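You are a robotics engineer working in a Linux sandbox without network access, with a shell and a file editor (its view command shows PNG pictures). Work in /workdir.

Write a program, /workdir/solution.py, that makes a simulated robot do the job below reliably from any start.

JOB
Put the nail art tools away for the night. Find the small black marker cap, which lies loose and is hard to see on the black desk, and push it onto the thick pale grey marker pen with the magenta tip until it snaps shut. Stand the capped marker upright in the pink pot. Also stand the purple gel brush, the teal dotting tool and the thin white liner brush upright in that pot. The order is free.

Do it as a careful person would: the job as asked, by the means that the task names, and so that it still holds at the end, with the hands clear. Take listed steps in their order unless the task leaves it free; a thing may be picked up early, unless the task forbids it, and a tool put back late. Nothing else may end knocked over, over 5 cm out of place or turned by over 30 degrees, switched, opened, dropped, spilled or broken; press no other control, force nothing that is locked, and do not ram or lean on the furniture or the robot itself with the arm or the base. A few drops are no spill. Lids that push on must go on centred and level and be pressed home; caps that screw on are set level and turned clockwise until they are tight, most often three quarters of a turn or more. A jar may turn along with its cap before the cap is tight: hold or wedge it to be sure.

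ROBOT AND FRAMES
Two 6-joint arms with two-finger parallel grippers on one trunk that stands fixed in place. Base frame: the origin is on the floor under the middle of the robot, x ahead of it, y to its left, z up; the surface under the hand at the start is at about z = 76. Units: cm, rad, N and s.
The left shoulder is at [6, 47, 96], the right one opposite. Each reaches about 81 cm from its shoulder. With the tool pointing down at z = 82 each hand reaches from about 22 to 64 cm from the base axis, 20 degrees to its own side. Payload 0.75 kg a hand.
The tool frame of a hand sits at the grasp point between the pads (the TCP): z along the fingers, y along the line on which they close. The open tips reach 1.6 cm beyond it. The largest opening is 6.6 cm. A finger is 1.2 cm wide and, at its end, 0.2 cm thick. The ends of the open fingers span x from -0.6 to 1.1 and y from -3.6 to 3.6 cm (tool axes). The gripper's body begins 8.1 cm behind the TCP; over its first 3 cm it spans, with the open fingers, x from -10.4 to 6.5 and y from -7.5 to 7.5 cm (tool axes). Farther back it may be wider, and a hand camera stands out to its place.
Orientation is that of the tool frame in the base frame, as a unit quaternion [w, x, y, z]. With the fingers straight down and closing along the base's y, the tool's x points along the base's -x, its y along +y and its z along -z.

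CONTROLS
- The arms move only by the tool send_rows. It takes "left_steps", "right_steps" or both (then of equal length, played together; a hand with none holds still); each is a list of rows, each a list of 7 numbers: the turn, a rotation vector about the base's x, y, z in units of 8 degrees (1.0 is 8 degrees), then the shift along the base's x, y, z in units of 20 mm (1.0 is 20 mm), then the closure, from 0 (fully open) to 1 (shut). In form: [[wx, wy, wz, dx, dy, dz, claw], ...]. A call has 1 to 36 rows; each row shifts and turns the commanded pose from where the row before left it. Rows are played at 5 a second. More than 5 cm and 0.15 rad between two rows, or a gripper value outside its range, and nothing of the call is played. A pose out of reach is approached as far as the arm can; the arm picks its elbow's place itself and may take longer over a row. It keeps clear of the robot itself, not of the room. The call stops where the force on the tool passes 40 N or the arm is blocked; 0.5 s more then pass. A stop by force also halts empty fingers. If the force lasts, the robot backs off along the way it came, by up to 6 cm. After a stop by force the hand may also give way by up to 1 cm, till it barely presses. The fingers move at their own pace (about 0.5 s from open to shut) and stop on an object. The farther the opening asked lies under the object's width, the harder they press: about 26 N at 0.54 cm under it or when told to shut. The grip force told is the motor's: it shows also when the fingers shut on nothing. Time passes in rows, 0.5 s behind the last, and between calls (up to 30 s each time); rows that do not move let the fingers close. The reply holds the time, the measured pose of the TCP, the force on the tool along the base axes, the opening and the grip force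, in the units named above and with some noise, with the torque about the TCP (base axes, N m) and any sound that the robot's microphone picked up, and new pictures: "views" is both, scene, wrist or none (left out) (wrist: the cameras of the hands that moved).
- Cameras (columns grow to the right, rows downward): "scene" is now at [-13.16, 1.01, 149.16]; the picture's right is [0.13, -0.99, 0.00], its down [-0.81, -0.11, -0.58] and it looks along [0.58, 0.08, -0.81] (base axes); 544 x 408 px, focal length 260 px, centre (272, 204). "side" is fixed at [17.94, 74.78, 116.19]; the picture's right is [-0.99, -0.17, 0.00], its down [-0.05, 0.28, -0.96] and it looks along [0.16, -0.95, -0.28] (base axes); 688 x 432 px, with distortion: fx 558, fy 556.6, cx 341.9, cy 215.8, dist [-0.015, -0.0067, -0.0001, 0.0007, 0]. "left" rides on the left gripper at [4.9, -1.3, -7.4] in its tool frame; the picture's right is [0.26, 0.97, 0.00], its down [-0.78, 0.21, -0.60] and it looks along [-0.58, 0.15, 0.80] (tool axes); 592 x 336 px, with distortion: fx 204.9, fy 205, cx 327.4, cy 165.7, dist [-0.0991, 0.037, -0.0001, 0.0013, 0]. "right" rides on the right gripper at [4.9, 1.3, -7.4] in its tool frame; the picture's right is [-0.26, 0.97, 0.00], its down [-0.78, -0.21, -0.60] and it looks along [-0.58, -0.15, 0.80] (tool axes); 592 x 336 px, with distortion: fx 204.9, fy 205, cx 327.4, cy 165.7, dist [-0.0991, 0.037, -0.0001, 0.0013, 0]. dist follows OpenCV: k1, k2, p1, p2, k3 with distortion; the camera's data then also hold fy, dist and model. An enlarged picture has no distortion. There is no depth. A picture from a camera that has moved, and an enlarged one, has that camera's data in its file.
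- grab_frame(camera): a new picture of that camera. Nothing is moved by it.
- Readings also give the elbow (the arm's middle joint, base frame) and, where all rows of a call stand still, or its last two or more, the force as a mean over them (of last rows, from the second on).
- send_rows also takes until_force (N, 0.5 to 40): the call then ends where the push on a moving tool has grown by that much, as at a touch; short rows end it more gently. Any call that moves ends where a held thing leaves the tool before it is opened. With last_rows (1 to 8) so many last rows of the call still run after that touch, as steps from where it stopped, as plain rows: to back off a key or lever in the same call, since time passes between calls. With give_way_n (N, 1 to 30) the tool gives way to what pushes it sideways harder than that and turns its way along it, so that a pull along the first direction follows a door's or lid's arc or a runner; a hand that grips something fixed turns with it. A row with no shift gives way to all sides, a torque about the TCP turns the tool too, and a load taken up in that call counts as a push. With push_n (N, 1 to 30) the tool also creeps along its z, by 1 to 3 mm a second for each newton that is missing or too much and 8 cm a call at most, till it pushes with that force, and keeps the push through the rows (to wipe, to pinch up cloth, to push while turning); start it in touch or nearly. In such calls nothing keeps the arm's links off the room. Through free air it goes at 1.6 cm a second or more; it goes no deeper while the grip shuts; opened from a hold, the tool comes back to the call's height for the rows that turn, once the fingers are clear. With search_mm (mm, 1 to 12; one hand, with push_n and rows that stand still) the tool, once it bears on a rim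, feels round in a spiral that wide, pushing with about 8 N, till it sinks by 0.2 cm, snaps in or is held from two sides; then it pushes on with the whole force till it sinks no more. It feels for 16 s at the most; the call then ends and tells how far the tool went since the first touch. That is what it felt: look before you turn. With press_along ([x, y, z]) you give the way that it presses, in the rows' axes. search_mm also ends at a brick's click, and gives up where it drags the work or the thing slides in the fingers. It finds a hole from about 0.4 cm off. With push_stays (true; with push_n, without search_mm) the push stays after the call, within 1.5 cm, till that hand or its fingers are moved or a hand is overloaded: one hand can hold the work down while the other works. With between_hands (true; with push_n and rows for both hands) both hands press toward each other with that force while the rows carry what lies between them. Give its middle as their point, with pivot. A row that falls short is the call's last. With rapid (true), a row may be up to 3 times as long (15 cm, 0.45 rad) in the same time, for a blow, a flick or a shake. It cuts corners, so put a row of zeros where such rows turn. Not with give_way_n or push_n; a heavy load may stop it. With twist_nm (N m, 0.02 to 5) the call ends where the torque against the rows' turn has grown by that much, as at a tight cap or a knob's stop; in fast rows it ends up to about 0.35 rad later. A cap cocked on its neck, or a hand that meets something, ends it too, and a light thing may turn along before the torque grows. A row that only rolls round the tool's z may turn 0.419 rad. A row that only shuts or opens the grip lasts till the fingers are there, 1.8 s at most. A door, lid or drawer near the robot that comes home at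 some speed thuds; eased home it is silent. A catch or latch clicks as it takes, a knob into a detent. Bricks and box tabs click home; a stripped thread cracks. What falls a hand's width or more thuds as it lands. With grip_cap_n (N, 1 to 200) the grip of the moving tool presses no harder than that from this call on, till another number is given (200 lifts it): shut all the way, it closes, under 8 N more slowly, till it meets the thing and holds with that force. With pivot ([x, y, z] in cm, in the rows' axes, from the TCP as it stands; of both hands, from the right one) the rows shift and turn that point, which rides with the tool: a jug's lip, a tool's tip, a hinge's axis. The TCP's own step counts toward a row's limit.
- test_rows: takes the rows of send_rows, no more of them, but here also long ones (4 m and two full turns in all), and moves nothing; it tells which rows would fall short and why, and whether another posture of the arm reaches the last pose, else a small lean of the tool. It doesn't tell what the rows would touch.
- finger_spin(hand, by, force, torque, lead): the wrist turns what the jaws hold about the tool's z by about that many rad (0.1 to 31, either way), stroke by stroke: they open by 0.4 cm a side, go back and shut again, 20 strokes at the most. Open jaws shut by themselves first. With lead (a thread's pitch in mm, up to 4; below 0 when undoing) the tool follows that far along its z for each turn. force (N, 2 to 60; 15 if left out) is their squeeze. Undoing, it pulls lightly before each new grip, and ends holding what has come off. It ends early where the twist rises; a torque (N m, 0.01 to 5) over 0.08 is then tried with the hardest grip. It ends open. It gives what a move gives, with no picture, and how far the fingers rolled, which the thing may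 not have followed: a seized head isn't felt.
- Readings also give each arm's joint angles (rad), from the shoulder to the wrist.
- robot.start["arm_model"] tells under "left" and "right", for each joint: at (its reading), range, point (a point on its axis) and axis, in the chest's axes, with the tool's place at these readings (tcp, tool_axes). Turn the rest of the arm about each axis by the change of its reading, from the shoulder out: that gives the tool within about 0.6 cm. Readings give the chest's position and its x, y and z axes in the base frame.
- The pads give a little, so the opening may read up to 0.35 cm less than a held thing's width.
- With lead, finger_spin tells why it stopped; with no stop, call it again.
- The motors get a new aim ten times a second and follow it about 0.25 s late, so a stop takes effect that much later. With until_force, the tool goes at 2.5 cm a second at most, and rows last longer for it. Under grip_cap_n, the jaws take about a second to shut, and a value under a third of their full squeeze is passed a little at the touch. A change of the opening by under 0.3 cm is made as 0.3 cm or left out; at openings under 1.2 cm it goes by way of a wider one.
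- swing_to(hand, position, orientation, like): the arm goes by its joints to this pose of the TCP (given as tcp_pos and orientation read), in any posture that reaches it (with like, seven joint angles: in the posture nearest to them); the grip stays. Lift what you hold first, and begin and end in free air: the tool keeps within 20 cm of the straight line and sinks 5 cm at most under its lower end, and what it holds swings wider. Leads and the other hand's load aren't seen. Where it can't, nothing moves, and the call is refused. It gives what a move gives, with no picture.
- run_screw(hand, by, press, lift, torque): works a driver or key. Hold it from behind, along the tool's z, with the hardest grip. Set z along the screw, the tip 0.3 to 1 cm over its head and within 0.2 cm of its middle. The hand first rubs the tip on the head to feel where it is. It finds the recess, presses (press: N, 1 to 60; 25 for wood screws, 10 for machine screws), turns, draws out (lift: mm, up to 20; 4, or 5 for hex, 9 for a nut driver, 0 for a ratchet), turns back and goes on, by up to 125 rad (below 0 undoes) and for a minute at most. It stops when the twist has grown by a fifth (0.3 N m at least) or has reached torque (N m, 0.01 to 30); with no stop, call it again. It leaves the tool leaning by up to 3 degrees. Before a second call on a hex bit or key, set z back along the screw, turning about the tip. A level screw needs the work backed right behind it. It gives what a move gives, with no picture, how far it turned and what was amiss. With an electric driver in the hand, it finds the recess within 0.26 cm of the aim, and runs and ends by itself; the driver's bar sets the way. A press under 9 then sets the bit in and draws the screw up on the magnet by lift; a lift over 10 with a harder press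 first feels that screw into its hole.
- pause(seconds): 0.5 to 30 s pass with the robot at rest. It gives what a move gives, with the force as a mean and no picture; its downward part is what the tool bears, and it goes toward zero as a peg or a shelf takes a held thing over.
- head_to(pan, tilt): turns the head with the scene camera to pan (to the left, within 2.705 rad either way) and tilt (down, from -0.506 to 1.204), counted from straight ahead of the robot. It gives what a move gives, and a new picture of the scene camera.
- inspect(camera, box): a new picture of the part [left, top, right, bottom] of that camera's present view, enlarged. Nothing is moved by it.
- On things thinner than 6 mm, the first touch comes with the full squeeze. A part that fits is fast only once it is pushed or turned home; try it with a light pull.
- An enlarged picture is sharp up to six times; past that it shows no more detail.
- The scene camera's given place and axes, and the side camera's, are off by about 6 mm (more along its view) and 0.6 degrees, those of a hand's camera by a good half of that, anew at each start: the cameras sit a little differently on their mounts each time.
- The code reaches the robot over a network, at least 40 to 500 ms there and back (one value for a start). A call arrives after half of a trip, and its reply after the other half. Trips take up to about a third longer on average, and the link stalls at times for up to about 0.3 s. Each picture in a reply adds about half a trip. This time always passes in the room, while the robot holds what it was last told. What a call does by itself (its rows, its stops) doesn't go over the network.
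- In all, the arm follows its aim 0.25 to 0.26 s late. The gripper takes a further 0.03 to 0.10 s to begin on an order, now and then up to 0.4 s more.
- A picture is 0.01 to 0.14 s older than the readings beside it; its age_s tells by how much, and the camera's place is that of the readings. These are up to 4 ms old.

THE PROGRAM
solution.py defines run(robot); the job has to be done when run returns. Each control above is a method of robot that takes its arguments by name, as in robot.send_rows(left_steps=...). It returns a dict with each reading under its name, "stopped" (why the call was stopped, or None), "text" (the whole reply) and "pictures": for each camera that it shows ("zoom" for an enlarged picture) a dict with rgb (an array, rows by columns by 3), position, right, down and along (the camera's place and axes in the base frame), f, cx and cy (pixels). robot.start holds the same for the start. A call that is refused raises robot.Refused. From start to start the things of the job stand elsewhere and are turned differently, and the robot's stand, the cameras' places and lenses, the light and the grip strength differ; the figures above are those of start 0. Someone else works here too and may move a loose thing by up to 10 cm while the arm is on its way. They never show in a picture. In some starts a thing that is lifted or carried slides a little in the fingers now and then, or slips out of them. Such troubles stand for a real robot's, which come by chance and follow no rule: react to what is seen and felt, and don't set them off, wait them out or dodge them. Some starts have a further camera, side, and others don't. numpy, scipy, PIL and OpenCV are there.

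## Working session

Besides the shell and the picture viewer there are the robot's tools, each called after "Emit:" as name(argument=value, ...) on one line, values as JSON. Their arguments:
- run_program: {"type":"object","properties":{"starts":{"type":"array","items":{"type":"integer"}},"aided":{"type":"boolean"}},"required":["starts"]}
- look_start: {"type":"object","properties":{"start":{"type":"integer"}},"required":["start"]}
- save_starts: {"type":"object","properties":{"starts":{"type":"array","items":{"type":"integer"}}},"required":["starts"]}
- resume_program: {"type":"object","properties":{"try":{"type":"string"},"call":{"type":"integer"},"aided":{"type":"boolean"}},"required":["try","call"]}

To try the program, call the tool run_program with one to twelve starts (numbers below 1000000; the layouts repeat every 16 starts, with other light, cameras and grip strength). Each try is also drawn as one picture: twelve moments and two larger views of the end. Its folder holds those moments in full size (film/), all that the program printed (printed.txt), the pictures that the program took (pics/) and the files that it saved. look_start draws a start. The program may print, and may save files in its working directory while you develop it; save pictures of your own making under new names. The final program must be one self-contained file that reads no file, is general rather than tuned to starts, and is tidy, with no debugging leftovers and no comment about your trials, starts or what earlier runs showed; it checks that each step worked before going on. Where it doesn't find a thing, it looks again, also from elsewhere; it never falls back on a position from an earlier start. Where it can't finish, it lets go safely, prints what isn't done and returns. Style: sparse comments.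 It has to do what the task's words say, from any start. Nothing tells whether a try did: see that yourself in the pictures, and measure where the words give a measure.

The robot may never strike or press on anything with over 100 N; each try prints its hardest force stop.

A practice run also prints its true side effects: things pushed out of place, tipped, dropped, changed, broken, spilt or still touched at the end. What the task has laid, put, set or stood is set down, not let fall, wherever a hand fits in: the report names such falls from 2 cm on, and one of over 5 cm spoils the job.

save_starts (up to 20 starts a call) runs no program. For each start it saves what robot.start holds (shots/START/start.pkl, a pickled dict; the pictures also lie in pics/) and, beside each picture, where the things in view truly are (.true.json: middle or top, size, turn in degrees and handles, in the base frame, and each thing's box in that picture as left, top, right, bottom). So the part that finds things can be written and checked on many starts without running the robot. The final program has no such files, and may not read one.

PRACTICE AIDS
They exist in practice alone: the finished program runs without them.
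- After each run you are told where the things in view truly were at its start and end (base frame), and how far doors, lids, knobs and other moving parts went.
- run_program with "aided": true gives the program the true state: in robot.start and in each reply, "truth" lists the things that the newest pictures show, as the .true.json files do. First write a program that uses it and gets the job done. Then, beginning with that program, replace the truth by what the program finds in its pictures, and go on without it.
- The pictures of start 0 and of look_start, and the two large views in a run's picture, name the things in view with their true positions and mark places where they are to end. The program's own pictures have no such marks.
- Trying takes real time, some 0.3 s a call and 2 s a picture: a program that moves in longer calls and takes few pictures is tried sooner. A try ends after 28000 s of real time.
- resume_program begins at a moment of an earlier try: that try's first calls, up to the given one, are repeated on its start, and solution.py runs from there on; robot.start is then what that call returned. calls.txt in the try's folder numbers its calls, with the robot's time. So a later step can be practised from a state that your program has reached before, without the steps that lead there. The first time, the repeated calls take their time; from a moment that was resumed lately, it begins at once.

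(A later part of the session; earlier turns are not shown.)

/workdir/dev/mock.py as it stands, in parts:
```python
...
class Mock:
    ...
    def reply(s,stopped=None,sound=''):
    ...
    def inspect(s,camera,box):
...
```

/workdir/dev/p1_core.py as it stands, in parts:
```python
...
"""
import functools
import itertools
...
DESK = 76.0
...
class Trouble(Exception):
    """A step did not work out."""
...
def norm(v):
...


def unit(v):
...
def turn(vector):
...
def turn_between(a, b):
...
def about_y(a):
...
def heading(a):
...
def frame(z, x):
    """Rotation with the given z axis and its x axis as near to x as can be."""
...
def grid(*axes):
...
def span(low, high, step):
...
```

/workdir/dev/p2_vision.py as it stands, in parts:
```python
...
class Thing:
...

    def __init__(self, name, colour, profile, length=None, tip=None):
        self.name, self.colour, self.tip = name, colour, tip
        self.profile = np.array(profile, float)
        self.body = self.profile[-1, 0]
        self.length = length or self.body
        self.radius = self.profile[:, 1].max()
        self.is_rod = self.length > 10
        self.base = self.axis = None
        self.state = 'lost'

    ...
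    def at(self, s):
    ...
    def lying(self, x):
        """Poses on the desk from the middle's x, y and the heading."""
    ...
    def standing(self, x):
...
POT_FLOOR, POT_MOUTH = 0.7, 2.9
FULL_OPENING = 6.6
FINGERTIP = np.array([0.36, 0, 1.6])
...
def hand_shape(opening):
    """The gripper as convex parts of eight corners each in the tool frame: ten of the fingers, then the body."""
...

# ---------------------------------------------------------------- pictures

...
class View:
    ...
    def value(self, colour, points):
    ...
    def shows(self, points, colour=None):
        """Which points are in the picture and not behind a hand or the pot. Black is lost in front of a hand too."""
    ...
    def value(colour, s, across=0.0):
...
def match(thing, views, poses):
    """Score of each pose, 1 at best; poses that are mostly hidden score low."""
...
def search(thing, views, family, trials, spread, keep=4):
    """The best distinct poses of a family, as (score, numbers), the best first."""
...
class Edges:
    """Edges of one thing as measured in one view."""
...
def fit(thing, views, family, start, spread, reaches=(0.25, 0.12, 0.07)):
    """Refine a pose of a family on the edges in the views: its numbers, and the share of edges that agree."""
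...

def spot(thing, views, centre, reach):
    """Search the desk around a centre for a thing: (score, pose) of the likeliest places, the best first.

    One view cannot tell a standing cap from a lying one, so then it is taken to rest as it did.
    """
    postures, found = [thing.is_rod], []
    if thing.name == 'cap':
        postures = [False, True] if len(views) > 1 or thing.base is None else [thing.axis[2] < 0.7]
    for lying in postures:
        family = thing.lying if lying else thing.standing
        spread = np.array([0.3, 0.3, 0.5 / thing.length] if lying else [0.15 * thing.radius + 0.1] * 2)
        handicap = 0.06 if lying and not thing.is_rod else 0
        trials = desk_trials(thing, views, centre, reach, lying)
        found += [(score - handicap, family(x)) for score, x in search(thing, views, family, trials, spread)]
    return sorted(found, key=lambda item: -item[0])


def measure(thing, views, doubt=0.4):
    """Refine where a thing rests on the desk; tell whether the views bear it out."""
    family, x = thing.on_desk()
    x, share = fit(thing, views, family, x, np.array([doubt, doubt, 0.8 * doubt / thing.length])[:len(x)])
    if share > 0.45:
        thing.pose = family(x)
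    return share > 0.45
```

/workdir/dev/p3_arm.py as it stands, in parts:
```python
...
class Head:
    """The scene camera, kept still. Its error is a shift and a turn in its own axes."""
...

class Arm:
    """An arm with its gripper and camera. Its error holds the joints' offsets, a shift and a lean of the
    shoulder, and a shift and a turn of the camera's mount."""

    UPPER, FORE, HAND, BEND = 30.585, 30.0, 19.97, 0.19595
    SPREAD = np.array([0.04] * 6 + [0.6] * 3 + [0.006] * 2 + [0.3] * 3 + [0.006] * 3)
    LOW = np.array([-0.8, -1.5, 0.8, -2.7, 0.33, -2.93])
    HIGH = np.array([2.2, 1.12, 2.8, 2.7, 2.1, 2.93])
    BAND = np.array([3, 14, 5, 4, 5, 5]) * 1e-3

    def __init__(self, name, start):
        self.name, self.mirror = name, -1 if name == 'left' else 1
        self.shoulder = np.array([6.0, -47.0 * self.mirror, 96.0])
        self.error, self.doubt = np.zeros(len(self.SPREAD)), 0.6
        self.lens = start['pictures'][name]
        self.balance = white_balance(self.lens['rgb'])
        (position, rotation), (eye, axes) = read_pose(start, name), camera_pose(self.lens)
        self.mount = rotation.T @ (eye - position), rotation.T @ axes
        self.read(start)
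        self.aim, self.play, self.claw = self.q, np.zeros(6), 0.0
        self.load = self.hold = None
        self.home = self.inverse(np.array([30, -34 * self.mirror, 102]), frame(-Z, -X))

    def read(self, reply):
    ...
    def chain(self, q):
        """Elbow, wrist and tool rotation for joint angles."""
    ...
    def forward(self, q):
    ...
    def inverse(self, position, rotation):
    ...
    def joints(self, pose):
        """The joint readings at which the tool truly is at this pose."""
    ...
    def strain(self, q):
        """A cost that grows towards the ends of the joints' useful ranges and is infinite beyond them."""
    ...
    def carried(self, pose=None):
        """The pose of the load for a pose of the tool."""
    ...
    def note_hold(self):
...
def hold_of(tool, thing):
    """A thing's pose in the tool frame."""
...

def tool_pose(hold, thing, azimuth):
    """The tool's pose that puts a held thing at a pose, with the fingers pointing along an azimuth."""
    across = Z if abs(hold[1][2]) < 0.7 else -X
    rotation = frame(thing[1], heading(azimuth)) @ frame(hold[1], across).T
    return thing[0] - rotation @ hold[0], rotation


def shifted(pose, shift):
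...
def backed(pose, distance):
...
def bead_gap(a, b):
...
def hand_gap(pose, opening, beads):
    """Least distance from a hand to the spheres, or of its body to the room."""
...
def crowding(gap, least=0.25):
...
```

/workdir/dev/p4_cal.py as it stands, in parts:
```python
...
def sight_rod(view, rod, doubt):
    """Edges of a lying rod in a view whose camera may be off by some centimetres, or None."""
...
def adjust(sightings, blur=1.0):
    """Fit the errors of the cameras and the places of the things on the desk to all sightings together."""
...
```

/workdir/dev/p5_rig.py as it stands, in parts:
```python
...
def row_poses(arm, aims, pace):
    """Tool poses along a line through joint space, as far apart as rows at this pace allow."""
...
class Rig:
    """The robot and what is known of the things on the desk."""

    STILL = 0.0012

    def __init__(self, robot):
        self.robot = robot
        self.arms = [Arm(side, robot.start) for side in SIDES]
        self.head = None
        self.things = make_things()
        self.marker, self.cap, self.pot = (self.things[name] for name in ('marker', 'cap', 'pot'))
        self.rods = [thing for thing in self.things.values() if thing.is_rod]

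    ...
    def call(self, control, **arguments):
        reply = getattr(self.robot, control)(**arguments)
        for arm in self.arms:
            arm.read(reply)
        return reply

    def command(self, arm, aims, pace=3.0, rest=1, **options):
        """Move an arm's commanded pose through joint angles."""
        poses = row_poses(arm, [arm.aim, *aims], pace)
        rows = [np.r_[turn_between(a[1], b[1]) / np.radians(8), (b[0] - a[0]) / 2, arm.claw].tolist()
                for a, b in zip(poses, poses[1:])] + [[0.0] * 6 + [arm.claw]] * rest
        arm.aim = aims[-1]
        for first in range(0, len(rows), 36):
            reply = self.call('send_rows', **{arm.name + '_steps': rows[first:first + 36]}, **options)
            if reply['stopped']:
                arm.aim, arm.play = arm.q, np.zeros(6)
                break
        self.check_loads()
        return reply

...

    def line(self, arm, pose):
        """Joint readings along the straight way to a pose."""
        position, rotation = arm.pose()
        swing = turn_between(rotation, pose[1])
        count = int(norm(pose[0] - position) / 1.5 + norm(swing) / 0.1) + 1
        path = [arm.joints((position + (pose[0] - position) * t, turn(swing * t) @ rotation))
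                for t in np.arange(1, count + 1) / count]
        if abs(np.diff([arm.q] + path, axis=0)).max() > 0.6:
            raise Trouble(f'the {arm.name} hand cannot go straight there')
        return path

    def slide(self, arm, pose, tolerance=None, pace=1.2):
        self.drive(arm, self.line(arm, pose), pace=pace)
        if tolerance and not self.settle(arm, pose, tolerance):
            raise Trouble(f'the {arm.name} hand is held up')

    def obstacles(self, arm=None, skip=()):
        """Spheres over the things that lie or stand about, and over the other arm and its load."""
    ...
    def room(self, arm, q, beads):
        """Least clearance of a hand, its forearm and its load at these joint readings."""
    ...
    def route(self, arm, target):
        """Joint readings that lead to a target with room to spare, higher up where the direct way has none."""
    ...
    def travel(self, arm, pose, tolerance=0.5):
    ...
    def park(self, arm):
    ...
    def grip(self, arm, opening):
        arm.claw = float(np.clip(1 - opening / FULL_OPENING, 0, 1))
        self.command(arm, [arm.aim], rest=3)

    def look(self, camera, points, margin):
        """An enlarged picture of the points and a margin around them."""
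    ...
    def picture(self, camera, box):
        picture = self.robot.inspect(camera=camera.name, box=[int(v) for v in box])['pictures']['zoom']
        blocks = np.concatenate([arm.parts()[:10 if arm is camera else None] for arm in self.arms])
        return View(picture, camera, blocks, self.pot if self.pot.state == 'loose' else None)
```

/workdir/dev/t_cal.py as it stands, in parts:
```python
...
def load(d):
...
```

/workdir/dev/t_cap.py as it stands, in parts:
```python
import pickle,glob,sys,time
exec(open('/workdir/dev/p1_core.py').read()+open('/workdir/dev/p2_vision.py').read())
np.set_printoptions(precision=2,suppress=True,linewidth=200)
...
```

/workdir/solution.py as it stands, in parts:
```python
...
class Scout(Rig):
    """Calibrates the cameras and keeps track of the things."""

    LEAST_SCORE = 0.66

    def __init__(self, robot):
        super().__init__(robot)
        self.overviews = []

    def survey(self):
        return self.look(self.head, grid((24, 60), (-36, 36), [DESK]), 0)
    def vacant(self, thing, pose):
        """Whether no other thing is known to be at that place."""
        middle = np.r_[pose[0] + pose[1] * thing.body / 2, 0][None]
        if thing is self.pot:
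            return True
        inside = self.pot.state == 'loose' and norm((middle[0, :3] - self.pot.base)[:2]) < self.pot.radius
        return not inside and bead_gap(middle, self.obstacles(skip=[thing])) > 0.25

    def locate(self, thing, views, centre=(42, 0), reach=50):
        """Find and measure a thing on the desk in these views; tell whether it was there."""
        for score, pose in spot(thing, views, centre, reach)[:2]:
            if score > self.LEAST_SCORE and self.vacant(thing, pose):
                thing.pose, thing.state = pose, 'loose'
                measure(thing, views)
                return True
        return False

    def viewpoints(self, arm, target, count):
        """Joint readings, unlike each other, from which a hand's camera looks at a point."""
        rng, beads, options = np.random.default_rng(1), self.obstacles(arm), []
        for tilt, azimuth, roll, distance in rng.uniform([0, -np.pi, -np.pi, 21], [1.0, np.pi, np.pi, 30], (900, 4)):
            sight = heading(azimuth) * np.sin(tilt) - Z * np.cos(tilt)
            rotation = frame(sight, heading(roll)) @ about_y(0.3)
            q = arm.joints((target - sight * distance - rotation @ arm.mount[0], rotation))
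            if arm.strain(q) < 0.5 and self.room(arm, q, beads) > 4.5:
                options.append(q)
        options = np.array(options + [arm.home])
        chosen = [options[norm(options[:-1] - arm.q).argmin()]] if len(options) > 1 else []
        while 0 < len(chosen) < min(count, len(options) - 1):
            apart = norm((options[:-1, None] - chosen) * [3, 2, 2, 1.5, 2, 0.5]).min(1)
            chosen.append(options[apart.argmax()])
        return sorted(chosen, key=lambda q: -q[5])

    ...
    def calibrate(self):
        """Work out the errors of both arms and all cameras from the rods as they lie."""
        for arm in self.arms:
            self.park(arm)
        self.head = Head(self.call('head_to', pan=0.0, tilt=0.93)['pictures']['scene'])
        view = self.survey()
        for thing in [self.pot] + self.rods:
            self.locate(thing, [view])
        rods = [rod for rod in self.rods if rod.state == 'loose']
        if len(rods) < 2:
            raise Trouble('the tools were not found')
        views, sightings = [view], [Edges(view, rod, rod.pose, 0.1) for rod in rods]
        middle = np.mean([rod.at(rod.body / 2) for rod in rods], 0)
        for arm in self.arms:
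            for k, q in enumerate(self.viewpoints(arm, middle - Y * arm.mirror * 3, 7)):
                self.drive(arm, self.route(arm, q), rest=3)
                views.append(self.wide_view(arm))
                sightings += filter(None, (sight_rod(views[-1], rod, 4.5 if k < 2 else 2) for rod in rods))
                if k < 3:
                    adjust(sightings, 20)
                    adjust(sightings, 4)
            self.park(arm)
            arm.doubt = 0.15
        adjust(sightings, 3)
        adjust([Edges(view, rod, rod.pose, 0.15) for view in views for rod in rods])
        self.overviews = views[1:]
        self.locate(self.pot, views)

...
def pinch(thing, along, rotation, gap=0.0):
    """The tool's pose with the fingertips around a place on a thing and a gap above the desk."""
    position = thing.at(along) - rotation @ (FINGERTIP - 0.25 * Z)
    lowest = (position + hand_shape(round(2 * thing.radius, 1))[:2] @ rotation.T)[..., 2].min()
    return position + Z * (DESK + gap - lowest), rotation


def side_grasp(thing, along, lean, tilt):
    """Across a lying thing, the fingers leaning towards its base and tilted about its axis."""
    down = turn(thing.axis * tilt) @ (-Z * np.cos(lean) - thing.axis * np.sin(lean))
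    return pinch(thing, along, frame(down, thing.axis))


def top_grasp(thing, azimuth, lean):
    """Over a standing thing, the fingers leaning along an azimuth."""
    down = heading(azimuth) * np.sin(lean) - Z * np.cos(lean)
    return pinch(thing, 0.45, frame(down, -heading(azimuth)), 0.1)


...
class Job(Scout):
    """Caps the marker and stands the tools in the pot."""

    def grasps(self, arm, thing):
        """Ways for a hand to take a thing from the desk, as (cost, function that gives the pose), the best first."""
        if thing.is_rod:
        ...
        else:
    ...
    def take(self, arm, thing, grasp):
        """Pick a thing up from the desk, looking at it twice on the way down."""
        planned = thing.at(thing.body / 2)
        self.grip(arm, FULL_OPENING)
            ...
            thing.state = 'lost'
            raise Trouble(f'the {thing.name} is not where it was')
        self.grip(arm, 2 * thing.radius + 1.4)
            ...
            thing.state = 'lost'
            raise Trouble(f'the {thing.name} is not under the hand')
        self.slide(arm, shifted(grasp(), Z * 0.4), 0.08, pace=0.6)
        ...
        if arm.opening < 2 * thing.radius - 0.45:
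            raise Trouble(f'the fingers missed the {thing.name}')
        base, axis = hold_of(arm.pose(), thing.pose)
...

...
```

View /workdir/v/m.png

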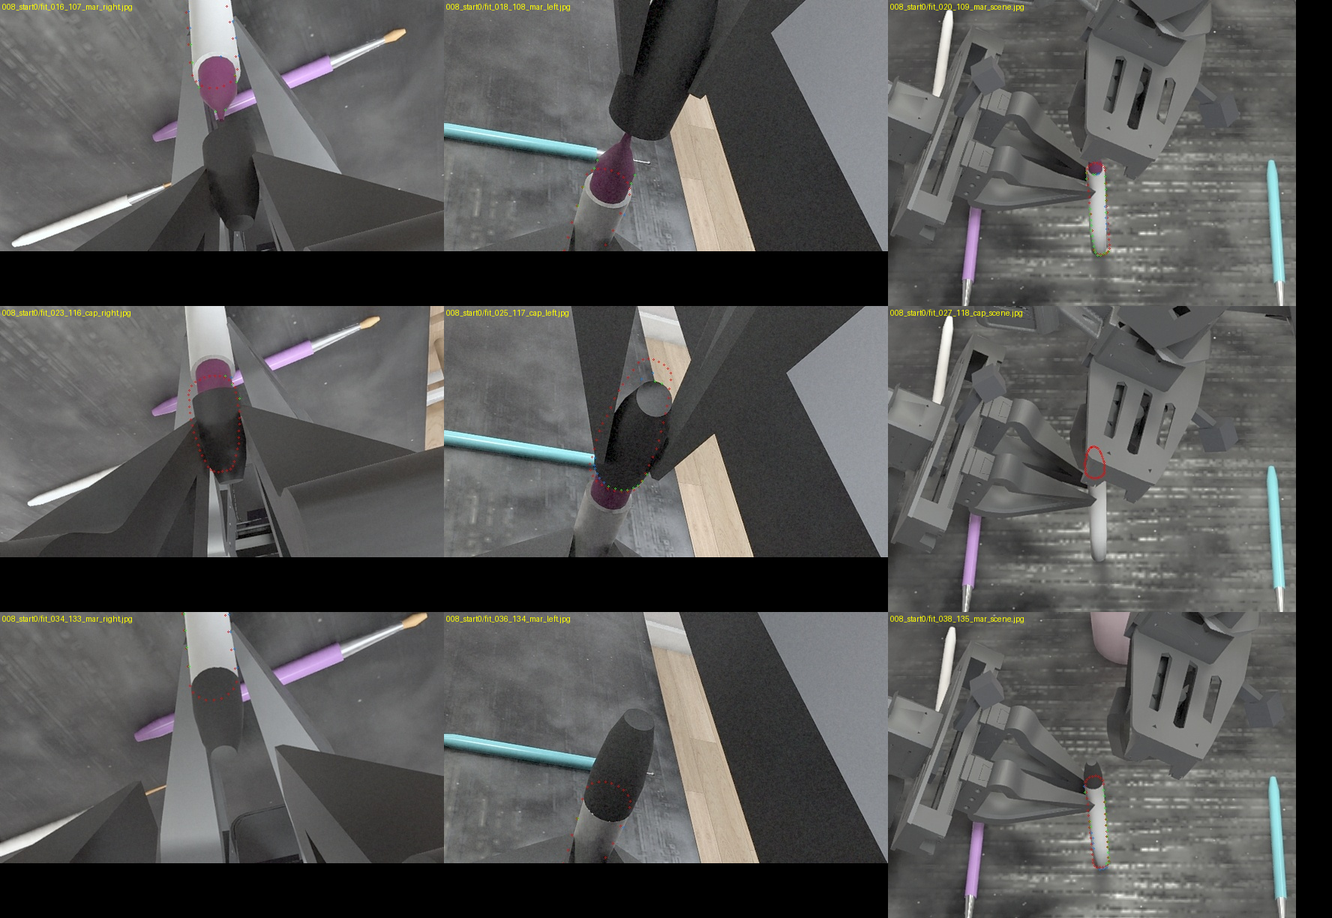

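```bash
cd /workdir && python3 - <<'E'
import re
def sub(path, old, new):
    s=open(path).read(); assert s.count(old)==1,(path,old,s.count(old)); open(path,'w').write(s.replace(old,new))
p='dev/p3_arm.py'
sub(p,'''class Arm:
''','''class Lag:
    """How far each joint's command has to lead it: by a sag, and by a dead band along its way."""

    BAND = np.array([3.5, 18, 5.5, 1, 3, 2.5]) * 1e-3
    NOISE = np.array([2, 2.5, 3.5, 5, 5, 5]) * 1e-3

    def __init__(self):
        self.mean = np.c_[np.zeros(6), self.BAND]
        self.cov = np.array([np.diag([0.02, 0.2 * band]) ** 2 for band in self.BAND])

    def lead(self, way):
        return self.mean[:, 0] + way * self.mean[:, 1]

    def learn(self, lead, moved, way):
        """A Kalman filter step for the joints that stand at an edge of their band."""
        self.cov[:, 0, 0] += (0.0015 + 0.04 * norm(moved)) ** 2
        edge = np.where(way, way, np.sign(moved) * (abs(moved) > 0.002))
        for k in np.flatnonzero(edge):
            row = np.array([1, edge[k]])
            gain = self.cov[k] @ row / (row @ self.cov[k] @ row + self.NOISE[k] ** 2)
            self.mean[k] += gain * (lead[k] - row @ self.mean[k])
            self.cov[k] -= np.outer(gain, row @ self.cov[k])
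        self.mean[:, 1] = np.clip(self.mean[:, 1], 0.4 * self.BAND, 1.8 * self.BAND)


class Arm:
''')
sub(p,'''    BAND = np.array([3, 14, 5, 4, 5, 5]) * 1e-3

    def __init__(self, name''','''
    def __init__(self, name''')
sub(p,"self.aim, self.play, self.claw = self.q, np.zeros(6), 0.0","self.aim, self.lag, self.claw = self.q, Lag(), 0.0")
sub(p,'''def tool_pose(hold, thing, azimuth):
    """The tool's pose that puts a held thing at a pose, with the fingers pointing along an azimuth."""
    across = Z if abs(hold[1][2]) < 0.7 else -X
    rotation = frame(thing[1], heading(azimuth)) @ frame(hold[1], across).T
''','''def tool_pose(hold, thing, pointing):
    """The tool's pose that puts a held thing at a pose, turned about its axis so that the fingers point some way."""
    across = Z if abs(hold[1][2]) < 0.85 else -X
    rotation = frame(thing[1], pointing) @ frame(hold[1], across).T
''')
p='dev/p5_rig.py'
sub(p,"    STILL = 0.0012\n","    STILL = np.array([1.5, 1.5, 2, 4, 4, 8]) * 1e-3\n")
sub(p,"        self.head = None\n","        self.head, self.heard = None, ''\n")
sub(p,'''        for arm in self.arms:
            arm.read(reply)
        return reply
''','''        self.heard += ''.join(line for line in reply['text'].splitlines() if line.startswith('heard'))
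        for arm in self.arms if control != 'inspect' else ():
            arm.read(reply)
        return reply
''')
s=open(p).read()
a=s.index("    def command("); b=s.index("    def line(")
s=s[:a]+'''    def command(self, arm, aims, pace=3.0, rest=1):
        """Move an arm's commanded pose through joint angles; tell why it was stopped, if it was."""
        poses = row_poses(arm, [arm.aim, *aims], pace)
        rows = [np.r_[turn_between(a[1], b[1]) / np.radians(8), (b[0] - a[0]) / 2, arm.claw].tolist()
                for a, b in zip(poses, poses[1:])] + [[0.0] * 6 + [arm.claw]] * rest
        for first in range(0, len(rows), 36):
            stopped = self.call('send_rows', **{arm.name + '_steps': rows[first:first + 36]})['stopped']
            if stopped:
                break
        arm.aim, arm.lag = (arm.q, Lag()) if stopped else (aims[-1], arm.lag)
        self.check_loads()
        return stopped

    def check_loads(self):
        for arm in self.arms:
            if arm.load:
                thing = arm.load
                thing.pose = arm.carried()
                if arm.opening < 0.25:
                    arm.load, thing.state = None, 'lost'
                    raise Trouble(f'the {thing.name} slipped out')

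    def drive(self, arm, path, **options):
        """Send an arm along joint readings, each with the lead that sag and friction take up."""
        start, last, way, aims = arm.q, arm.q, np.zeros(6), []
        for q in path:
            moves = abs(q - last) > self.STILL
            way, last = np.where(moves, np.sign(q - last), way), np.where(moves, q, last)
            aims.append(q + arm.lag.lead(way))
        if self.command(arm, aims, **options):
            raise Trouble(f'the {arm.name} hand was stopped')
        arm.lag.learn(arm.aim - arm.q, arm.q - start, way)

    def settle(self, arm, pose, tolerance):
        """Correct an arm until its tool is within a tolerance of a pose, or as near as its joints allow."""
        target = arm.joints(pose)
        for tries_left in range(7, -1, -1):
            position, rotation = arm.pose()
            miss = max(norm(position - pose[0]), 5 * norm(turn_between(rotation, pose[1])))
            if miss < tolerance or miss > 4 or not tries_left or (abs(target - arm.q) < self.STILL).all():
                break
            self.drive(arm, [target])
        if miss > tolerance + 0.4:
            raise Trouble(f'the {arm.name} hand is held up')

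'''+s[b:]
open(p,'w').write(s)
sub(p,'''        if tolerance and not self.settle(arm, pose, tolerance):
            raise Trouble(f'the {arm.name} hand is held up')
''','''        if tolerance:
            self.settle(arm, pose, tolerance)
''')
sub(p,'''        if tolerance and not self.settle(arm, pose, tolerance):
            raise Trouble(f'the {arm.name} hand did not get there')
''','''        self.settle(arm, pose, tolerance)
''')
sub(p,"        self.command(arm, [arm.aim], rest=3)\n","        self.command(arm, [arm.q + arm.lag.lead(0)], rest=4)\n")
sub(p,"self.robot.inspect(camera=camera.name, box=[int(v) for v in box])","self.call('inspect', camera=camera.name, box=[int(v) for v in box])")
p='dev/p2_vision.py'
sub(p,'''def spot(thing, views, centre, reach):''','''def spot(thing, views, centre, reach, keep=4):''')
sub(p,"search(thing, views, family, trials, spread)]","search(thing, views, family, trials, spread, keep)]")
sub(p,'''def measure(thing''','''def spot_in_pot(rod, pot, views):
    """Search the pot for a rod: (score, pose) of the likeliest ways for it to stand there, the best first."""
    def family(x):
        butt, mouth = (pot.base + x[..., k:k + 2] @ [X, Y] + Z * height for k, height in ((0, POT_FLOOR), (2, pot.length)))
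        return butt, unit(mouth - butt)

    trials = grid(span(-2.5, 2.5, 0.5), span(-2.5, 2.5, 0.5), np.arange(48) * np.pi / 24)
    trials = trials[norm(trials[:, :2]) < 2.6]
    trials = np.c_[trials[:, :2], heading(trials[:, 2])[:, :2] * (POT_MOUTH - rod.radius)]
    return [(score, family(x)) for score, x in search(rod, views, family, trials, np.array([0.5, 0.5, 0.25, 0.25]))]


def measure(thing''')
E
cat > dev/p6_find.py <<'E'
class Scout(Rig):
    """Calibrates the cameras and keeps track of the things."""

    LEAST_SCORE, LEAST_SCORE_IN_POT = 0.66, 0.5
    MIDDLE = np.array([42, 0, DESK])

    def __init__(self, robot):
        super().__init__(robot)
        self.overviews = []

    def survey(self):
        return self.look(self.head, grid((24, 60), (-36, 36), [DESK]), 0)

    def vacant(self, thing, pose):
        """Whether no other thing is known to be at that place."""
        if thing is self.pot:
            return True
        points = pose[0] + np.outer([0.45, 0.7, 0.95], pose[1]) * thing.body
        if self.pot.state == 'loose' and pose[0][2] < DESK + 0.65 and norm((points[0] - self.pot.base)[:2]) < self.pot.radius:
            return False
        beads = self.obstacles(skip=[thing, self.pot, self.cap])
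        return max(bead_gap(np.r_[point, 0][None], beads) for point in points) > 0.2

    def locate(self, thing, views, centre=MIDDLE, reach=50):
        """Find and measure a thing on the desk in these views; tell whether it was there."""
        for score, pose in spot(thing, views, centre[:2], reach)[:2]:
            if score > self.LEAST_SCORE and self.vacant(thing, pose):
                thing.pose, thing.state = pose, 'loose'
                measure(thing, views)
                return True
        return False

    def locate_in_pot(self, rod, views):
        for score, pose in spot_in_pot(rod, self.pot, views):
            if score > self.LEAST_SCORE_IN_POT and self.vacant(rod, pose):
                rod.pose, rod.state = pose, 'potted'
                return True
        return False

    def follow_pot(self, views):
        """Measure the pot again, with what stands in it; tell how far it has moved."""
        pot, before = self.pot, self.pot.base
        if not self.locate(pot, views, before, 14):
            pot.state = 'lost'
            raise Trouble('the pot is not where it was')
        for rod in self.rods:
            if rod.state == 'potted':
                rod.base = rod.base + pot.base - before
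        return norm(pot.base - before)

    def viewpoints(self, arm, target, count, distance):
        """Joint readings, unlike each other, from which a hand's camera has a clear view of a point."""
        rng, beads, options = np.random.default_rng(1), self.obstacles(arm), []
        screen = self.pot.beads() if self.pot.state == 'loose' and target[2] < DESK + 3 and distance < 20 else None
        for tilt, azimuth, roll, far in rng.uniform([0, -np.pi, -np.pi, 0.83], [1.0, np.pi, np.pi, 1.18], (900, 4)):
            sight = heading(azimuth) * np.sin(tilt) - Z * np.cos(tilt)
            rotation, eye = frame(sight, heading(roll)) @ about_y(0.3), target - sight * distance * far
            q = arm.joints((eye - rotation @ arm.mount[0], rotation))
            if arm.strain(q) < 0.5 and self.room(arm, q, beads) > 4:
                if screen is None or bead_gap(np.c_[np.linspace(eye, target, 12)[:-2], np.zeros(10)], screen) > 1.2:
                    options.append(q)
        options = np.reshape(options, (-1, 6))
        chosen = [options[norm(options - arm.q).argmin()]] if len(options) else []
        for _ in range(min(count, len(options)) - 1):
            apart = norm((options[:, None] - chosen) * [3, 2, 2, 1.5, 2, 0.5]).min(1)
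            chosen.append(options[apart.argmax()])
        return sorted(chosen, key=lambda q: -q[5])

    def views_of(self, target, distance, margin):
        """Pictures of a point from two sides, taken by the nearer hand."""
        arm = self.arms[int(target[1] < 0)]
        self.park(self.other(arm))
        views = []
        for q in self.viewpoints(arm, target, 2, distance):
            self.drive(arm, self.route(arm, q), rest=3)
            views.append(self.look(arm, target, margin))
        return views

    def calibrate(self):
        """Work out the errors of both arms and all cameras from the rods as they lie."""
        for arm in self.arms:
            self.park(arm)
        self.head = Head(self.call('head_to', pan=0.0, tilt=0.93)['pictures']['scene'])
        view = self.survey()
        for thing in [self.pot] + self.rods:
            self.locate(thing, [view])
        rods = [rod for rod in self.rods if rod.state == 'loose']
        if len(rods) < 2:
            raise Trouble('the tools were not found')
        views, sightings = [view], [Edges(view, rod, rod.pose, 0.1) for rod in rods]
        middle = np.mean([rod.at(rod.body / 2) for rod in rods], 0)
        for arm in self.arms:
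            size = np.tile(arm.lens['rgb'].shape[1::-1], 2)
            for k, q in enumerate(self.viewpoints(arm, middle - Y * arm.mirror * 3, 7, 25.5)):
                self.drive(arm, self.route(arm, q), rest=3)
                views.append(self.picture(arm, size * [0.185, 0, 0.895, 0.71]))
                sightings += filter(None, (sight_rod(views[-1], rod, 4.5 if k < 2 else 2) for rod in rods))
                if k < 3:
                    adjust(sightings, 20)
                    adjust(sightings, 4)
            self.park(arm)
            arm.doubt = 0.15
        adjust(sightings, 3)
        adjust([Edges(view, rod, rod.pose, 0.15) for view in views for rod in rods])
        self.overviews = views[1:]

    def take_stock(self):
        """See from the head where the pot and the loose tools are now."""
        view = self.survey()
        for rod in self.rods:
            if rod.state == 'loose' and match(rod, [view], rod.pose)[0] < 0.5:
                rod.state = 'lost'
        if self.pot.base is None or not self.follow_pot([view]):
            self.find(self.pot)
        for rod in self.rods:
            if rod.state == 'lost':
                self.locate(rod, [view])

    def sweep(self, thing):
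        """Views from the hands of one part of the desk after another, from where a thing was last seen."""
        last = self.MIDDLE if thing.base is None else thing.base
        for target in sorted(grid((29, 42, 55), (-25, -8, 8, 25), [DESK]), key=lambda target: norm(target - last)):
            views = self.views_of(target, 25, 13)
            if views:
                yield views, target, 13

    def find(self, thing):
        """Look for a lost thing, from the head and then from the hands."""
        if thing.state != 'lost':
            return
        if thing is self.cap:
            return self.find_cap()
        if thing.is_rod and self.locate_in_pot(thing, self.views_of(self.pot.at(8), 24, 10) + [self.view_of_pot(self.head)]):
            return
        for views, centre, reach in self.sweep(thing):
            if self.locate(thing, views, centre, reach):
                return
        raise Trouble(f'the {thing.name} is not to be seen')

    def find_cap(self):
        """Go and look closely at the dark spots on the desk, the likeliest first."""
        cap, tried = self.cap, []
        tiles = [self.look(self.head, (x, y, DESK), 0) for x in (33, 50) for y in (-14, 14)]
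        first, self.overviews = (self.overviews + tiles, self.MIDDLE, 50), []
        for views, centre, reach in itertools.chain([first], self.sweep(cap)):
            spots = [pose[0] + pose[1] for score, pose in spot(cap, views, centre[:2], reach, 8) if score > 0.35 and self.vacant(cap, pose)]
            for place in spots[:6 if reach > 20 else 2]:
                if all(norm(place - other) > 1.5 for other in tried):
                    tried.append(place)
                    close = self.views_of(place, 16, 3)
                    if close and self.locate(cap, close, place, 2.5):
                        return
        raise Trouble('the cap is not to be seen')

    def view_of_pot(self, camera):
        return self.look(camera, self.pot.at(np.array([0, 15])), 8)


E
cat > dev/p7_job.py <<'E'
# ---------------------------------------------------------------- taking and putting down

def pinch(thing, along, rotation, gap=0.0):
    """The tool's pose with the fingertips around a place on a thing and a gap above the desk."""
    position = thing.at(along) - rotation @ (FINGERTIP - 0.25 * Z)
    return position + Z * (gap - tip_height((position, rotation), 2 * thing.radius)), rotation


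def tip_height(pose, opening):
    return (pose[0] + hand_shape(round(opening, 1))[:2] @ pose[1].T)[..., 2].min() - DESK


def side_grasp(thing, along, lean, tilt):
    """Across a lying thing, the fingers leaning towards its base and tilted about its axis."""
    down = turn(thing.axis * tilt) @ (-Z * np.cos(lean) - thing.axis * np.sin(lean))
    return pinch(thing, along, frame(down, thing.axis))


def top_grasp(thing, azimuth, lean):
    """Over a standing thing, the fingers leaning along an azimuth."""
    down = heading(azimuth) * np.sin(lean) - Z * np.cos(lean)
    return pinch(thing, 0.45, frame(down, -heading(azimuth)), 0.1)


def ranked(options):
    return sorted((option for option in options if np.isfinite(option[0])), key=lambda option: option[0])


def best(options, trouble):
    """What follows the cost in the cheapest option."""
    options = ranked(options)
    if not options:
        raise Trouble(trouble)
    return options[0][1:]


def pose_cost(arm, poses, opening, beads, least=0.25):
    cost = max(arm.strain(arm.joints(pose)) for pose in poses)
    return cost + crowding(min(hand_gap(pose, opening, beads) for pose in poses), least) if np.isfinite(cost) else cost


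AZIMUTHS = np.arange(36) * np.pi / 18
MAKESHIFT = 30


class Handler(Scout):
    """Takes things from the desk and puts them back."""

    def grasps(self, arm, thing):
        """Ways for a hand to take a thing, as (cost, function that gives the pose), the best first.

        Those that cost MAKESHIFT or more are only good for moving it to a better place.
        """
        if thing.axis[2] > 0.7:
            ways = [(2 * (lean - 0.2) ** 2, top_grasp, azimuth, lean) for azimuth in AZIMUTHS[::2] for lean in (0.1, 0.25, 0.4, 0.55)]
        else:
            along, lean = {'marker': (8.2, 0.44), 'cap': (0.5, 0.8)}.get(thing.name, (9.2, 0.38))
            ways = [(8 * tilt ** 2, side_grasp, along, lean, tilt) for tilt in span(-0.3, 0.3, 0.05)]
            ways += [(MAKESHIFT + 2 * tilt ** 2 + lean ** 2, side_grasp, along, lean, tilt) for along, lean, tilt
                     in grid((6, 3, 9) if thing.is_rod else [0.5], (0, -0.45, 0.45), span(-0.5, 0.5, 0.25))]
        beads, opening = self.obstacles(skip=[thing]), 2 * thing.radius + 1.4
        ways = [(cost, functools.partial(way, thing, *numbers)) for cost, way, *numbers in ways]
        return ranked((cost + pose_cost(arm, [backed(way(), d) for d in (0, 2.5, 5, 8)], opening, beads, 0), way) for cost, way in ways)

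    def take(self, arm, thing, grasp):
        """Pick a thing up from the desk, looking at it twice on the way down."""
        planned, ends = thing.at(thing.body / 2), np.array([0, thing.length])
        self.grip(arm, FULL_OPENING)
        self.travel(arm, backed(grasp(), 8))
        if not self.locate(thing, [self.look(arm, thing.at(ends), 2.5)], planned, 3) or norm(thing.at(thing.body / 2) - planned) > 2:
            thing.state = 'lost'
            raise Trouble(f'the {thing.name} is not where it was')
        self.grip(arm, 2 * thing.radius + 1.4)
        self.slide(arm, backed(grasp(), 1.6 if thing.is_rod else 2.6), 0.25)
        if not measure(thing, [self.look(arm, thing.at(ends), 1.0)], 0.2):
            thing.state = 'lost'
            raise Trouble(f'the {thing.name} is not under the hand')
        self.slide(arm, grasp(), 0.15, pace=0.6)
        self.grip(arm, 0)
        if arm.opening < 2 * thing.radius - 0.45:
            thing.state = 'lost'
            raise Trouble(f'the fingers missed the {thing.name}')
        base, axis = hold_of(arm.pose(), thing.pose)
        arm.load, arm.hold, thing.state = thing, (base * [1, 0, 1], unit(axis * [1, 0, 1])), 'held'
        self.slide(arm, shifted(arm.pose(), Z * 4))

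    def check_hold(self, arm):
        """Measure how a rod sits in the fingers; tell how far an end of it has shifted."""
        rod, (position, rotation), ends = arm.load, arm.pose(), np.array([0, arm.load.length])
        before = rod.at(ends)
        views = [self.look(camera, before, 3) for camera in (arm, self.head)]
        base, axis = arm.hold
        along, across = (FINGERTIP - base) @ axis, np.cross(Y, axis)

        def family(x):
            turned = unit(axis + across * x[..., 3:4] + Y * x[..., 4:5])
            middle = base + axis * (along + x[..., :1]) + across * x[..., 1:2] + Y * x[..., 2:3]
            return position + (middle - turned * along) @ rotation.T, turned @ rotation.T

        spread = np.array([0.5, 0.2, 0.1, 0.1, 0.03])
        trials = grid(span(-2.4, 2.4, 0.4), (-0.4, 0, 0.4), [0], span(-0.6, 0.6, 0.04), [0])
        starts = np.zeros(5), search(rod, views, family, trials, spread / 2, keep=1)[0][1]
        fits = [fit(rod, views, family, start, spread, (0.5, 0.25, 0.12, 0.07)) for start in starts]
        x, share = fits[int(fits[1][1] > fits[0][1] + 0.05)]
        if share > 0.4:
            rod.pose = family(x)
            arm.note_hold()
        return norm(rod.at(ends) - before).max()

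    def let_go(self, arm, state):
        thing, arm.load = arm.load, None
        thing.state = state
        self.grip(arm, 2 * thing.radius + 1.0)
        self.slide(arm, backed(arm.pose(), 6), pace=0.8)

    def put_down(self, arm):
        """Set a hand's load down on a free part of the desk that both hands reach."""
        thing, beads, options = arm.load, self.obstacles(arm), []
        if thing.is_rod:
            self.check_hold(arm)
        for place in grid(span(32, 46, 3.5), span(-12, 12, 4)):
            rests = [(abs(swing) + (not thing.is_rod), thing.lying(np.r_[place, np.pi + swing]), -Z) for swing in (0, -0.5, 0.5)]
            rests += [(0, thing.standing(place), heading(azimuth)) for azimuth in AZIMUTHS[::3] if not thing.is_rod]
            for cost, rest, pointing in rests:
                pose = tool_pose(arm.hold, rest, pointing)
                pose = shifted(pose, Z * max(0.05 - tip_height(pose, arm.opening), 0))
                cost += 0.01 * norm(place - [39, 0]) ** 2 + 5 * crowding(bead_gap(thing.beads(rest), beads) - 0.5)
                options.append((cost + pose_cost(arm, [pose, shifted(pose, Z * 4), backed(pose, 6)], 2.4, beads), pose))
        pose, = best(options, f'there is no room to put the {thing.name} down')
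        self.travel(arm, shifted(pose, Z * 4))
        self.slide(arm, pose, 0.25, pace=0.8)
        self.let_go(arm, 'loose')

    def withdraw(self, arm):
        """Move a hand straight away from what it was working at."""
        pose = arm.pose()
        if arm.load:
            over_pot = norm((arm.load.base - self.pot.base)[:2]) < self.pot.radius + 1
            rise = max(DESK + (self.pot.length + 1.5 if over_pot else 3) - arm.load.base[2], 2.5 * (arm.load is self.cap))
            away = shifted(pose, Z * rise)
        else:
            away = backed(pose, np.clip(5 - self.room(arm, arm.q, self.obstacles(arm)), 0, 5))
        if norm(away[0] - pose[0]) > 1 and away[0][2] > pose[0][2] and np.isfinite(arm.strain(arm.joints(away))):
            self.slide(arm, away)

    def clear_hands(self):
        """Empty both hands and park them."""
        for arm in sorted(self.arms, key=lambda arm: (arm.load is not None, arm.load is not self.cap)):
            self.withdraw(arm)
            if arm.load:
                self.put_down(arm)
            self.park(arm)
            if arm.claw:
                self.grip(arm, FULL_OPENING)

    def bring_nearer(self, thing):
        """Move a thing to where there is more room to work on it."""
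        options = [(cost, arm, grasp) for arm in self.arms for cost, grasp in self.grasps(arm, thing)[:1]]
        arm, grasp = best(options, f'the {thing.name} cannot be reached')
        self.take(arm, thing, grasp)
        raise Trouble(f'the {thing.name} has to be moved first')


# ---------------------------------------------------------------- the job

class Job(Handler):
    """Caps the marker and stands the tools in the pot."""

    TRIES = 6
    HARDEST_PUSH = 35

    def stands(self, arm, hold):
        """Places where a hand can stand the marker on the desk, as (cost, foot, pointing), the best first."""
        beads, options = self.obstacles(skip=[self.marker]), []
        for foot in grid(span(30, 46, 4), span(-16, 16, 4), [DESK]):
            cost = crowding(bead_gap(self.marker.beads((foot, Z)), beads) - 1.5) + 0.03 * abs(foot[0] - 40)
            for pointing in heading(AZIMUTHS) if np.isfinite(cost) else ():
                pose = tool_pose(hold, (foot, Z), pointing)
                options.append((cost + pose_cost(arm, [pose, shifted(pose, Z * 4)], 1.2, beads), foot, pointing))
        return ranked(options)

    def presses(self, arm, hold, seat, beads):
        """Ways for a hand to have the cap home on the marker, as (cost, pointing), the best first."""
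        poses = [(tool_pose(hold, seat, pointing), pointing) for pointing in heading(AZIMUTHS)]
        return ranked((pose_cost(arm, [shifted(pose, seat[1] * d) for d in (0, 5)], 2.4, beads), pointing) for pose, pointing in poses)

    def plan_capping(self):
        """Plans of which hand takes the marker, how, where it stands it, and how the other hand takes the cap."""
        plans, things = [], self.obstacles(skip=[self.marker, self.cap])
        for holder in self.arms:
            presser = self.other(holder)
            picks = [pick for pick in self.grasps(presser, self.cap)[:6] if pick[0] < MAKESHIFT]
            for grasp_cost, grasp in self.grasps(holder, self.marker)[:1] if picks else ():
                hold = hold_of(grasp(), self.marker.pose)
                grasp_cost += min([5] + [slot[0] / 2 for slot in self.slots(holder, self.marker, hold)[:1]])
                for stand_cost, foot, pointing in self.stands(holder, hold)[:40] if grasp_cost < MAKESHIFT else ():
                    beads = np.r_[things, holder.beads(tool_pose(hold, (foot, Z), pointing), 1.2), self.marker.beads((foot, Z))[:12]]
                    for pick_cost, pick in picks:
                        press = self.presses(presser, hold_of(pick(), self.cap.pose), (foot + Z * self.marker.body, Z), beads)
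                        cost = pose_cost(presser, [backed(pick(), d) for d in (0, 4, 8)], 4, beads, 1) + press[0][0] if press else np.inf
                        plans.append((grasp_cost + stand_cost + pick_cost + cost, holder, grasp, foot, pointing, pick))
        return ranked(plans)

    def stand_marker(self, arm, foot, pointing):
        self.travel(arm, tool_pose(arm.hold, (foot + Z * 3, Z), pointing))
        self.check_hold(arm)
        for _ in range(3):
            pose = tool_pose(arm.hold, (foot - Z * 0.05, Z), pointing)
            if not np.isfinite(pose_cost(arm, [pose], arm.opening, self.obstacles(arm), 0)):
                break
            self.slide(arm, shifted(pose, Z * 0.8), 0.3)
            self.slide(arm, pose, 0.2, pace=0.4)
            if self.check_hold(arm) < 0.4:
                return
        raise Trouble('the marker does not stand straight')

    def sight_seat(self, arm):
        """Where the cap has to go, as the camera of the hand that holds it sees the marker."""
        marker = self.marker

        def family(x):
            return marker.base + x, marker.axis

        view = self.look(arm, marker.at(np.array([7, 13])), 1.2)
        shift, share = fit(marker, [view], family, np.zeros(3), [0.15, 0.15, 0.08])
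        return marker.at(marker.body) + shift * (share > 0.4), marker.axis

    def press(self, arm, home):
        """Push the cap down onto the marker, harder and harder, until it snaps; tell whether it did."""
        axis, self.heard = self.marker.axis, ''
        self.slide(arm, shifted(home, axis * 0.9), pace=0.4)
        for _ in range(25):
            miss = arm.pose()[0] - home[0]
            if 'snap' in self.heard or arm.force @ axis > self.HARDEST_PUSH or miss @ axis < -0.8:
                break
            position, rotation = arm.forward(arm.aim)
            step = -0.3 * axis - 0.5 * (miss - axis * (miss @ axis))
            if self.command(arm, [arm.inverse(position + step, rotation)], pace=0.2, rest=2):
                break
        self.drive(arm, [arm.q])
        return 'snap' in self.heard

    def neck_shows(self):
        """Whether either hand's camera sees the magenta neck of the marker."""
        points = self.marker.at(self.marker.body + span(-0.6, 1.8, 0.1))
        views = [self.look(arm, points, 1.2) for arm in self.arms]
        return any(((view.value('magenta', points) > 0.5) & view.shows(points)).sum() > 2 for view in views)

    def cap_marker(self):
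        """Stand the marker on the desk with one hand and press the cap on with the other. It stays in the first."""
        marker, cap = self.marker, self.cap
        self.find(cap)
        plans = self.plan_capping()
        if not plans:
            self.bring_nearer(max(marker, cap, key=lambda thing: norm(thing.at(thing.body / 2) - [39, 0, DESK])))
        _, holder, grasp, foot, pointing, pick = plans[0]
        presser = self.other(holder)
        self.park(presser)
        self.take(holder, marker, grasp)
        self.stand_marker(holder, foot, pointing)
        self.take(presser, cap, pick)
        seat = marker.at(marker.body), marker.axis
        pointing, = best(self.presses(presser, presser.hold, seat, self.obstacles(presser, [marker])), 'the cap cannot be brought to the marker')
        self.travel(presser, shifted(tool_pose(presser.hold, seat, pointing), marker.axis * 5))
        self.slide(presser, shifted(tool_pose(presser.hold, seat, pointing), marker.axis * 2.6), 0.2)
        home = tool_pose(presser.hold, self.sight_seat(presser), pointing)
        self.slide(presser, shifted(home, marker.axis * 2.1), 0.1)
        snapped = self.press(presser, home)
        if not snapped:
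            self.grip(presser, 2.4)
            self.slide(presser, shifted(home, marker.axis * 0.6), 0.15)
            self.grip(presser, 0)
            snapped = self.press(presser, home)
        if not snapped and self.neck_shows():
            raise Trouble('the cap did not snap on')
        self.let_go(presser, 'lost')
        if self.neck_shows():
            raise Trouble('the cap is not on the marker')
        cap.state, marker.tip, marker.length = 'on', 'black', marker.body + cap.length
        self.park(presser)
        return holder

    def slots(self, arm, rod, hold):
        """Ways for a hand to stand a rod in the pot, leaning towards the rim, as (cost, pose), the best first."""
        pot, options = self.pot, []
        potted = [other for other in self.rods if other.state == 'potted']
        beads = self.obstacles(skip=[rod, self.cap] + potted)
        company = np.concatenate([other.beads() for other in potted] + [[[0, 0, 0, 1.0]]])
        for outward in heading(AZIMUTHS[::2]):
            butt = pot.at(POT_FLOOR) + outward * 0.75
            axis = unit(pot.at(pot.length) + outward * (POT_MOUTH - rod.radius - 0.3) - butt)
            own = rod.beads((butt, axis))
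            cost = 0.4 * (1 - outward[0]) + 2 * np.exp(-bead_gap(own[:8], company) / 0.4) + 3 * np.exp(-bead_gap(own[10:], company))
            for pointing in heading(AZIMUTHS):
                for rise in (0.1, 0.7, 1.4):
                    pose = tool_pose(hold, (butt + Z * rise, axis), pointing)
                    poses = [pose, shifted(pose, Z * 4), shifted(pose, Z * 8.5), backed(pose, 6)]
                    effort = pose_cost(arm, poses, 2 * rod.radius + 1.0, beads)
                    if np.isfinite(effort):
                        gap = min(hand_gap(pose, 2 * rod.radius + 1.0, company) for pose in poses)
                        options.append((cost + effort + 3 * rise + 4 * np.exp(-gap / 0.6), pose))
                    if np.isfinite(effort) or not np.isfinite(arm.strain(arm.joints(pose))):
                        break
        return ranked(options)

    def fetch(self, rod):
        """Take a rod with the hand that can best stand it in the pot."""
        options = []
        for arm in self.arms:
            for cost, grasp in self.grasps(arm, rod)[:1]:
                options += [(cost + slot[0], arm, grasp) for slot in self.slots(arm, rod, hold_of(grasp(), rod.pose))[:1]]
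        if not options:
            self.bring_nearer(rod)
        arm, grasp = best(options, f'the {rod.name} cannot be reached')
        self.park(self.other(arm))
        self.take(arm, rod, grasp)
        return arm

    def stand_in_pot(self, arm):
        rod, hover = arm.load, Z * 8.5
        self.withdraw(arm)
        for _ in range(4):
            pose, = best(self.slots(arm, rod, arm.hold), f'the {arm.name} hand cannot bring the {rod.name} to the pot')
            target, pointing = arm.carried(pose), pose[1][:, 2]
            self.travel(arm, shifted(pose, hover))
            before = self.pot.base
            if max(self.follow_pot([self.view_of_pot(camera) for camera in (arm, self.head)]), self.check_hold(arm)) < 0.9:
                break
        pose = tool_pose(arm.hold, (target[0] + self.pot.base - before, target[1]), pointing)
        self.slide(arm, shifted(pose, hover), 0.25)
        self.slide(arm, shifted(pose, Z * 1.0), 0.25)
        self.slide(arm, pose, 0.25, pace=0.5)
        if self.follow_pot([self.view_of_pot(camera) for camera in (arm, self.head)]) > 1.5:
            raise Trouble('the pot has moved')
        self.let_go(arm, 'potted')
        views = [self.view_of_pot(arm)]
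        self.park(arm)
        views.append(self.view_of_pot(self.head))
        for other in self.rods:
            if other.state == 'potted' and not self.locate_in_pot(other, views):
                other.state = 'lost'

    def put_away(self, rod):
        self.find(rod)
        if rod.state != 'potted':
            self.stand_in_pot(self.cap_marker() if rod.tip == 'magenta' else self.fetch(rod))

    def work(self):
        tries = dict.fromkeys(self.rods, 0)
        for _ in range(self.TRIES * len(self.rods)):
            waiting = [rod for rod in self.rods if rod.state != 'potted' and tries[rod] < self.TRIES]
            if not waiting:
                break
            rod = min(waiting, key=lambda rod: tries[rod] // 3)
            tries[rod] += 1
            try:
                if not self.calibrated:
                    self.calibrate()
                self.clear_hands()
                self.take_stock()
                self.put_away(rod)
            except (Trouble, self.robot.Refused) as trouble:
                print(f'Setback: {trouble}.')

    def finish(self):
        """Let go of everything, move the hands clear and say what is left to do."""
        for _ in range(3):
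            with contextlib.suppress(Trouble, self.robot.Refused):
                self.clear_hands()
        left = ['cap the marker'] * (self.cap.state != 'on')
        left += [f'stand the {rod.name} in the pot' for rod in self.rods if rod.state != 'potted']
        print('Not done: ' + ', '.join(left) + '.' if left else 'The marker is capped and all four tools stand in the pot.')


def run(robot):
    job = Job(robot)
    try:
        job.work()
    finally:
        job.finish()
E
python3 - <<'E'
def sub(path, old, new):
    s=open(path).read(); assert s.count(old)==1,(path,old,s.count(old)); open(path,'w').write(s.replace(old,new))
sub('/workdir/dev/p1_core.py','import functools','import contextlib\nimport functools')
p='/workdir/dev/p6_find.py'
sub(p,"        self.overviews = []\n\n    def survey","        self.calibrated, self.overviews = False, []\n\n    def survey")
sub(p,"        self.overviews = views[1:]\n","        self.calibrated, self.overviews = True, views[1:]\n")
s=open(p).read()
a=s.index("    def follow_pot("); b=s.index("    def viewpoints(")
s=s[:a]+'''    def follow_pot(self, views):
        """Measure the pot again; tell how far it has moved."""
        before = self.pot.base
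        if not self.locate(self.pot, views, before, 14):
            raise Trouble('the pot is not where it was')
        return norm(self.pot.base - before)

'''+s[b:]
open(p,'w').write(s)
sub(p,'''                thing.pose, thing.state = pose, 'loose'
                measure(thing, views)
                return True
''','''                before, thing.pose, thing.state = thing.base, pose, 'loose'
                measure(thing, views)
                for rod in self.rods:
                    if thing is self.pot and rod.state == 'potted':
                        rod.base = rod.base + thing.base - before
                return True
''')
sub(p,'''        if self.pot.base is None or not self.follow_pot([view]):
            self.find(self.pot)
''','''        if not self.locate(self.pot, [view]):
            self.pot.state = 'lost'
            self.find(self.pot)
''')
E
```

```text
(no output)
```

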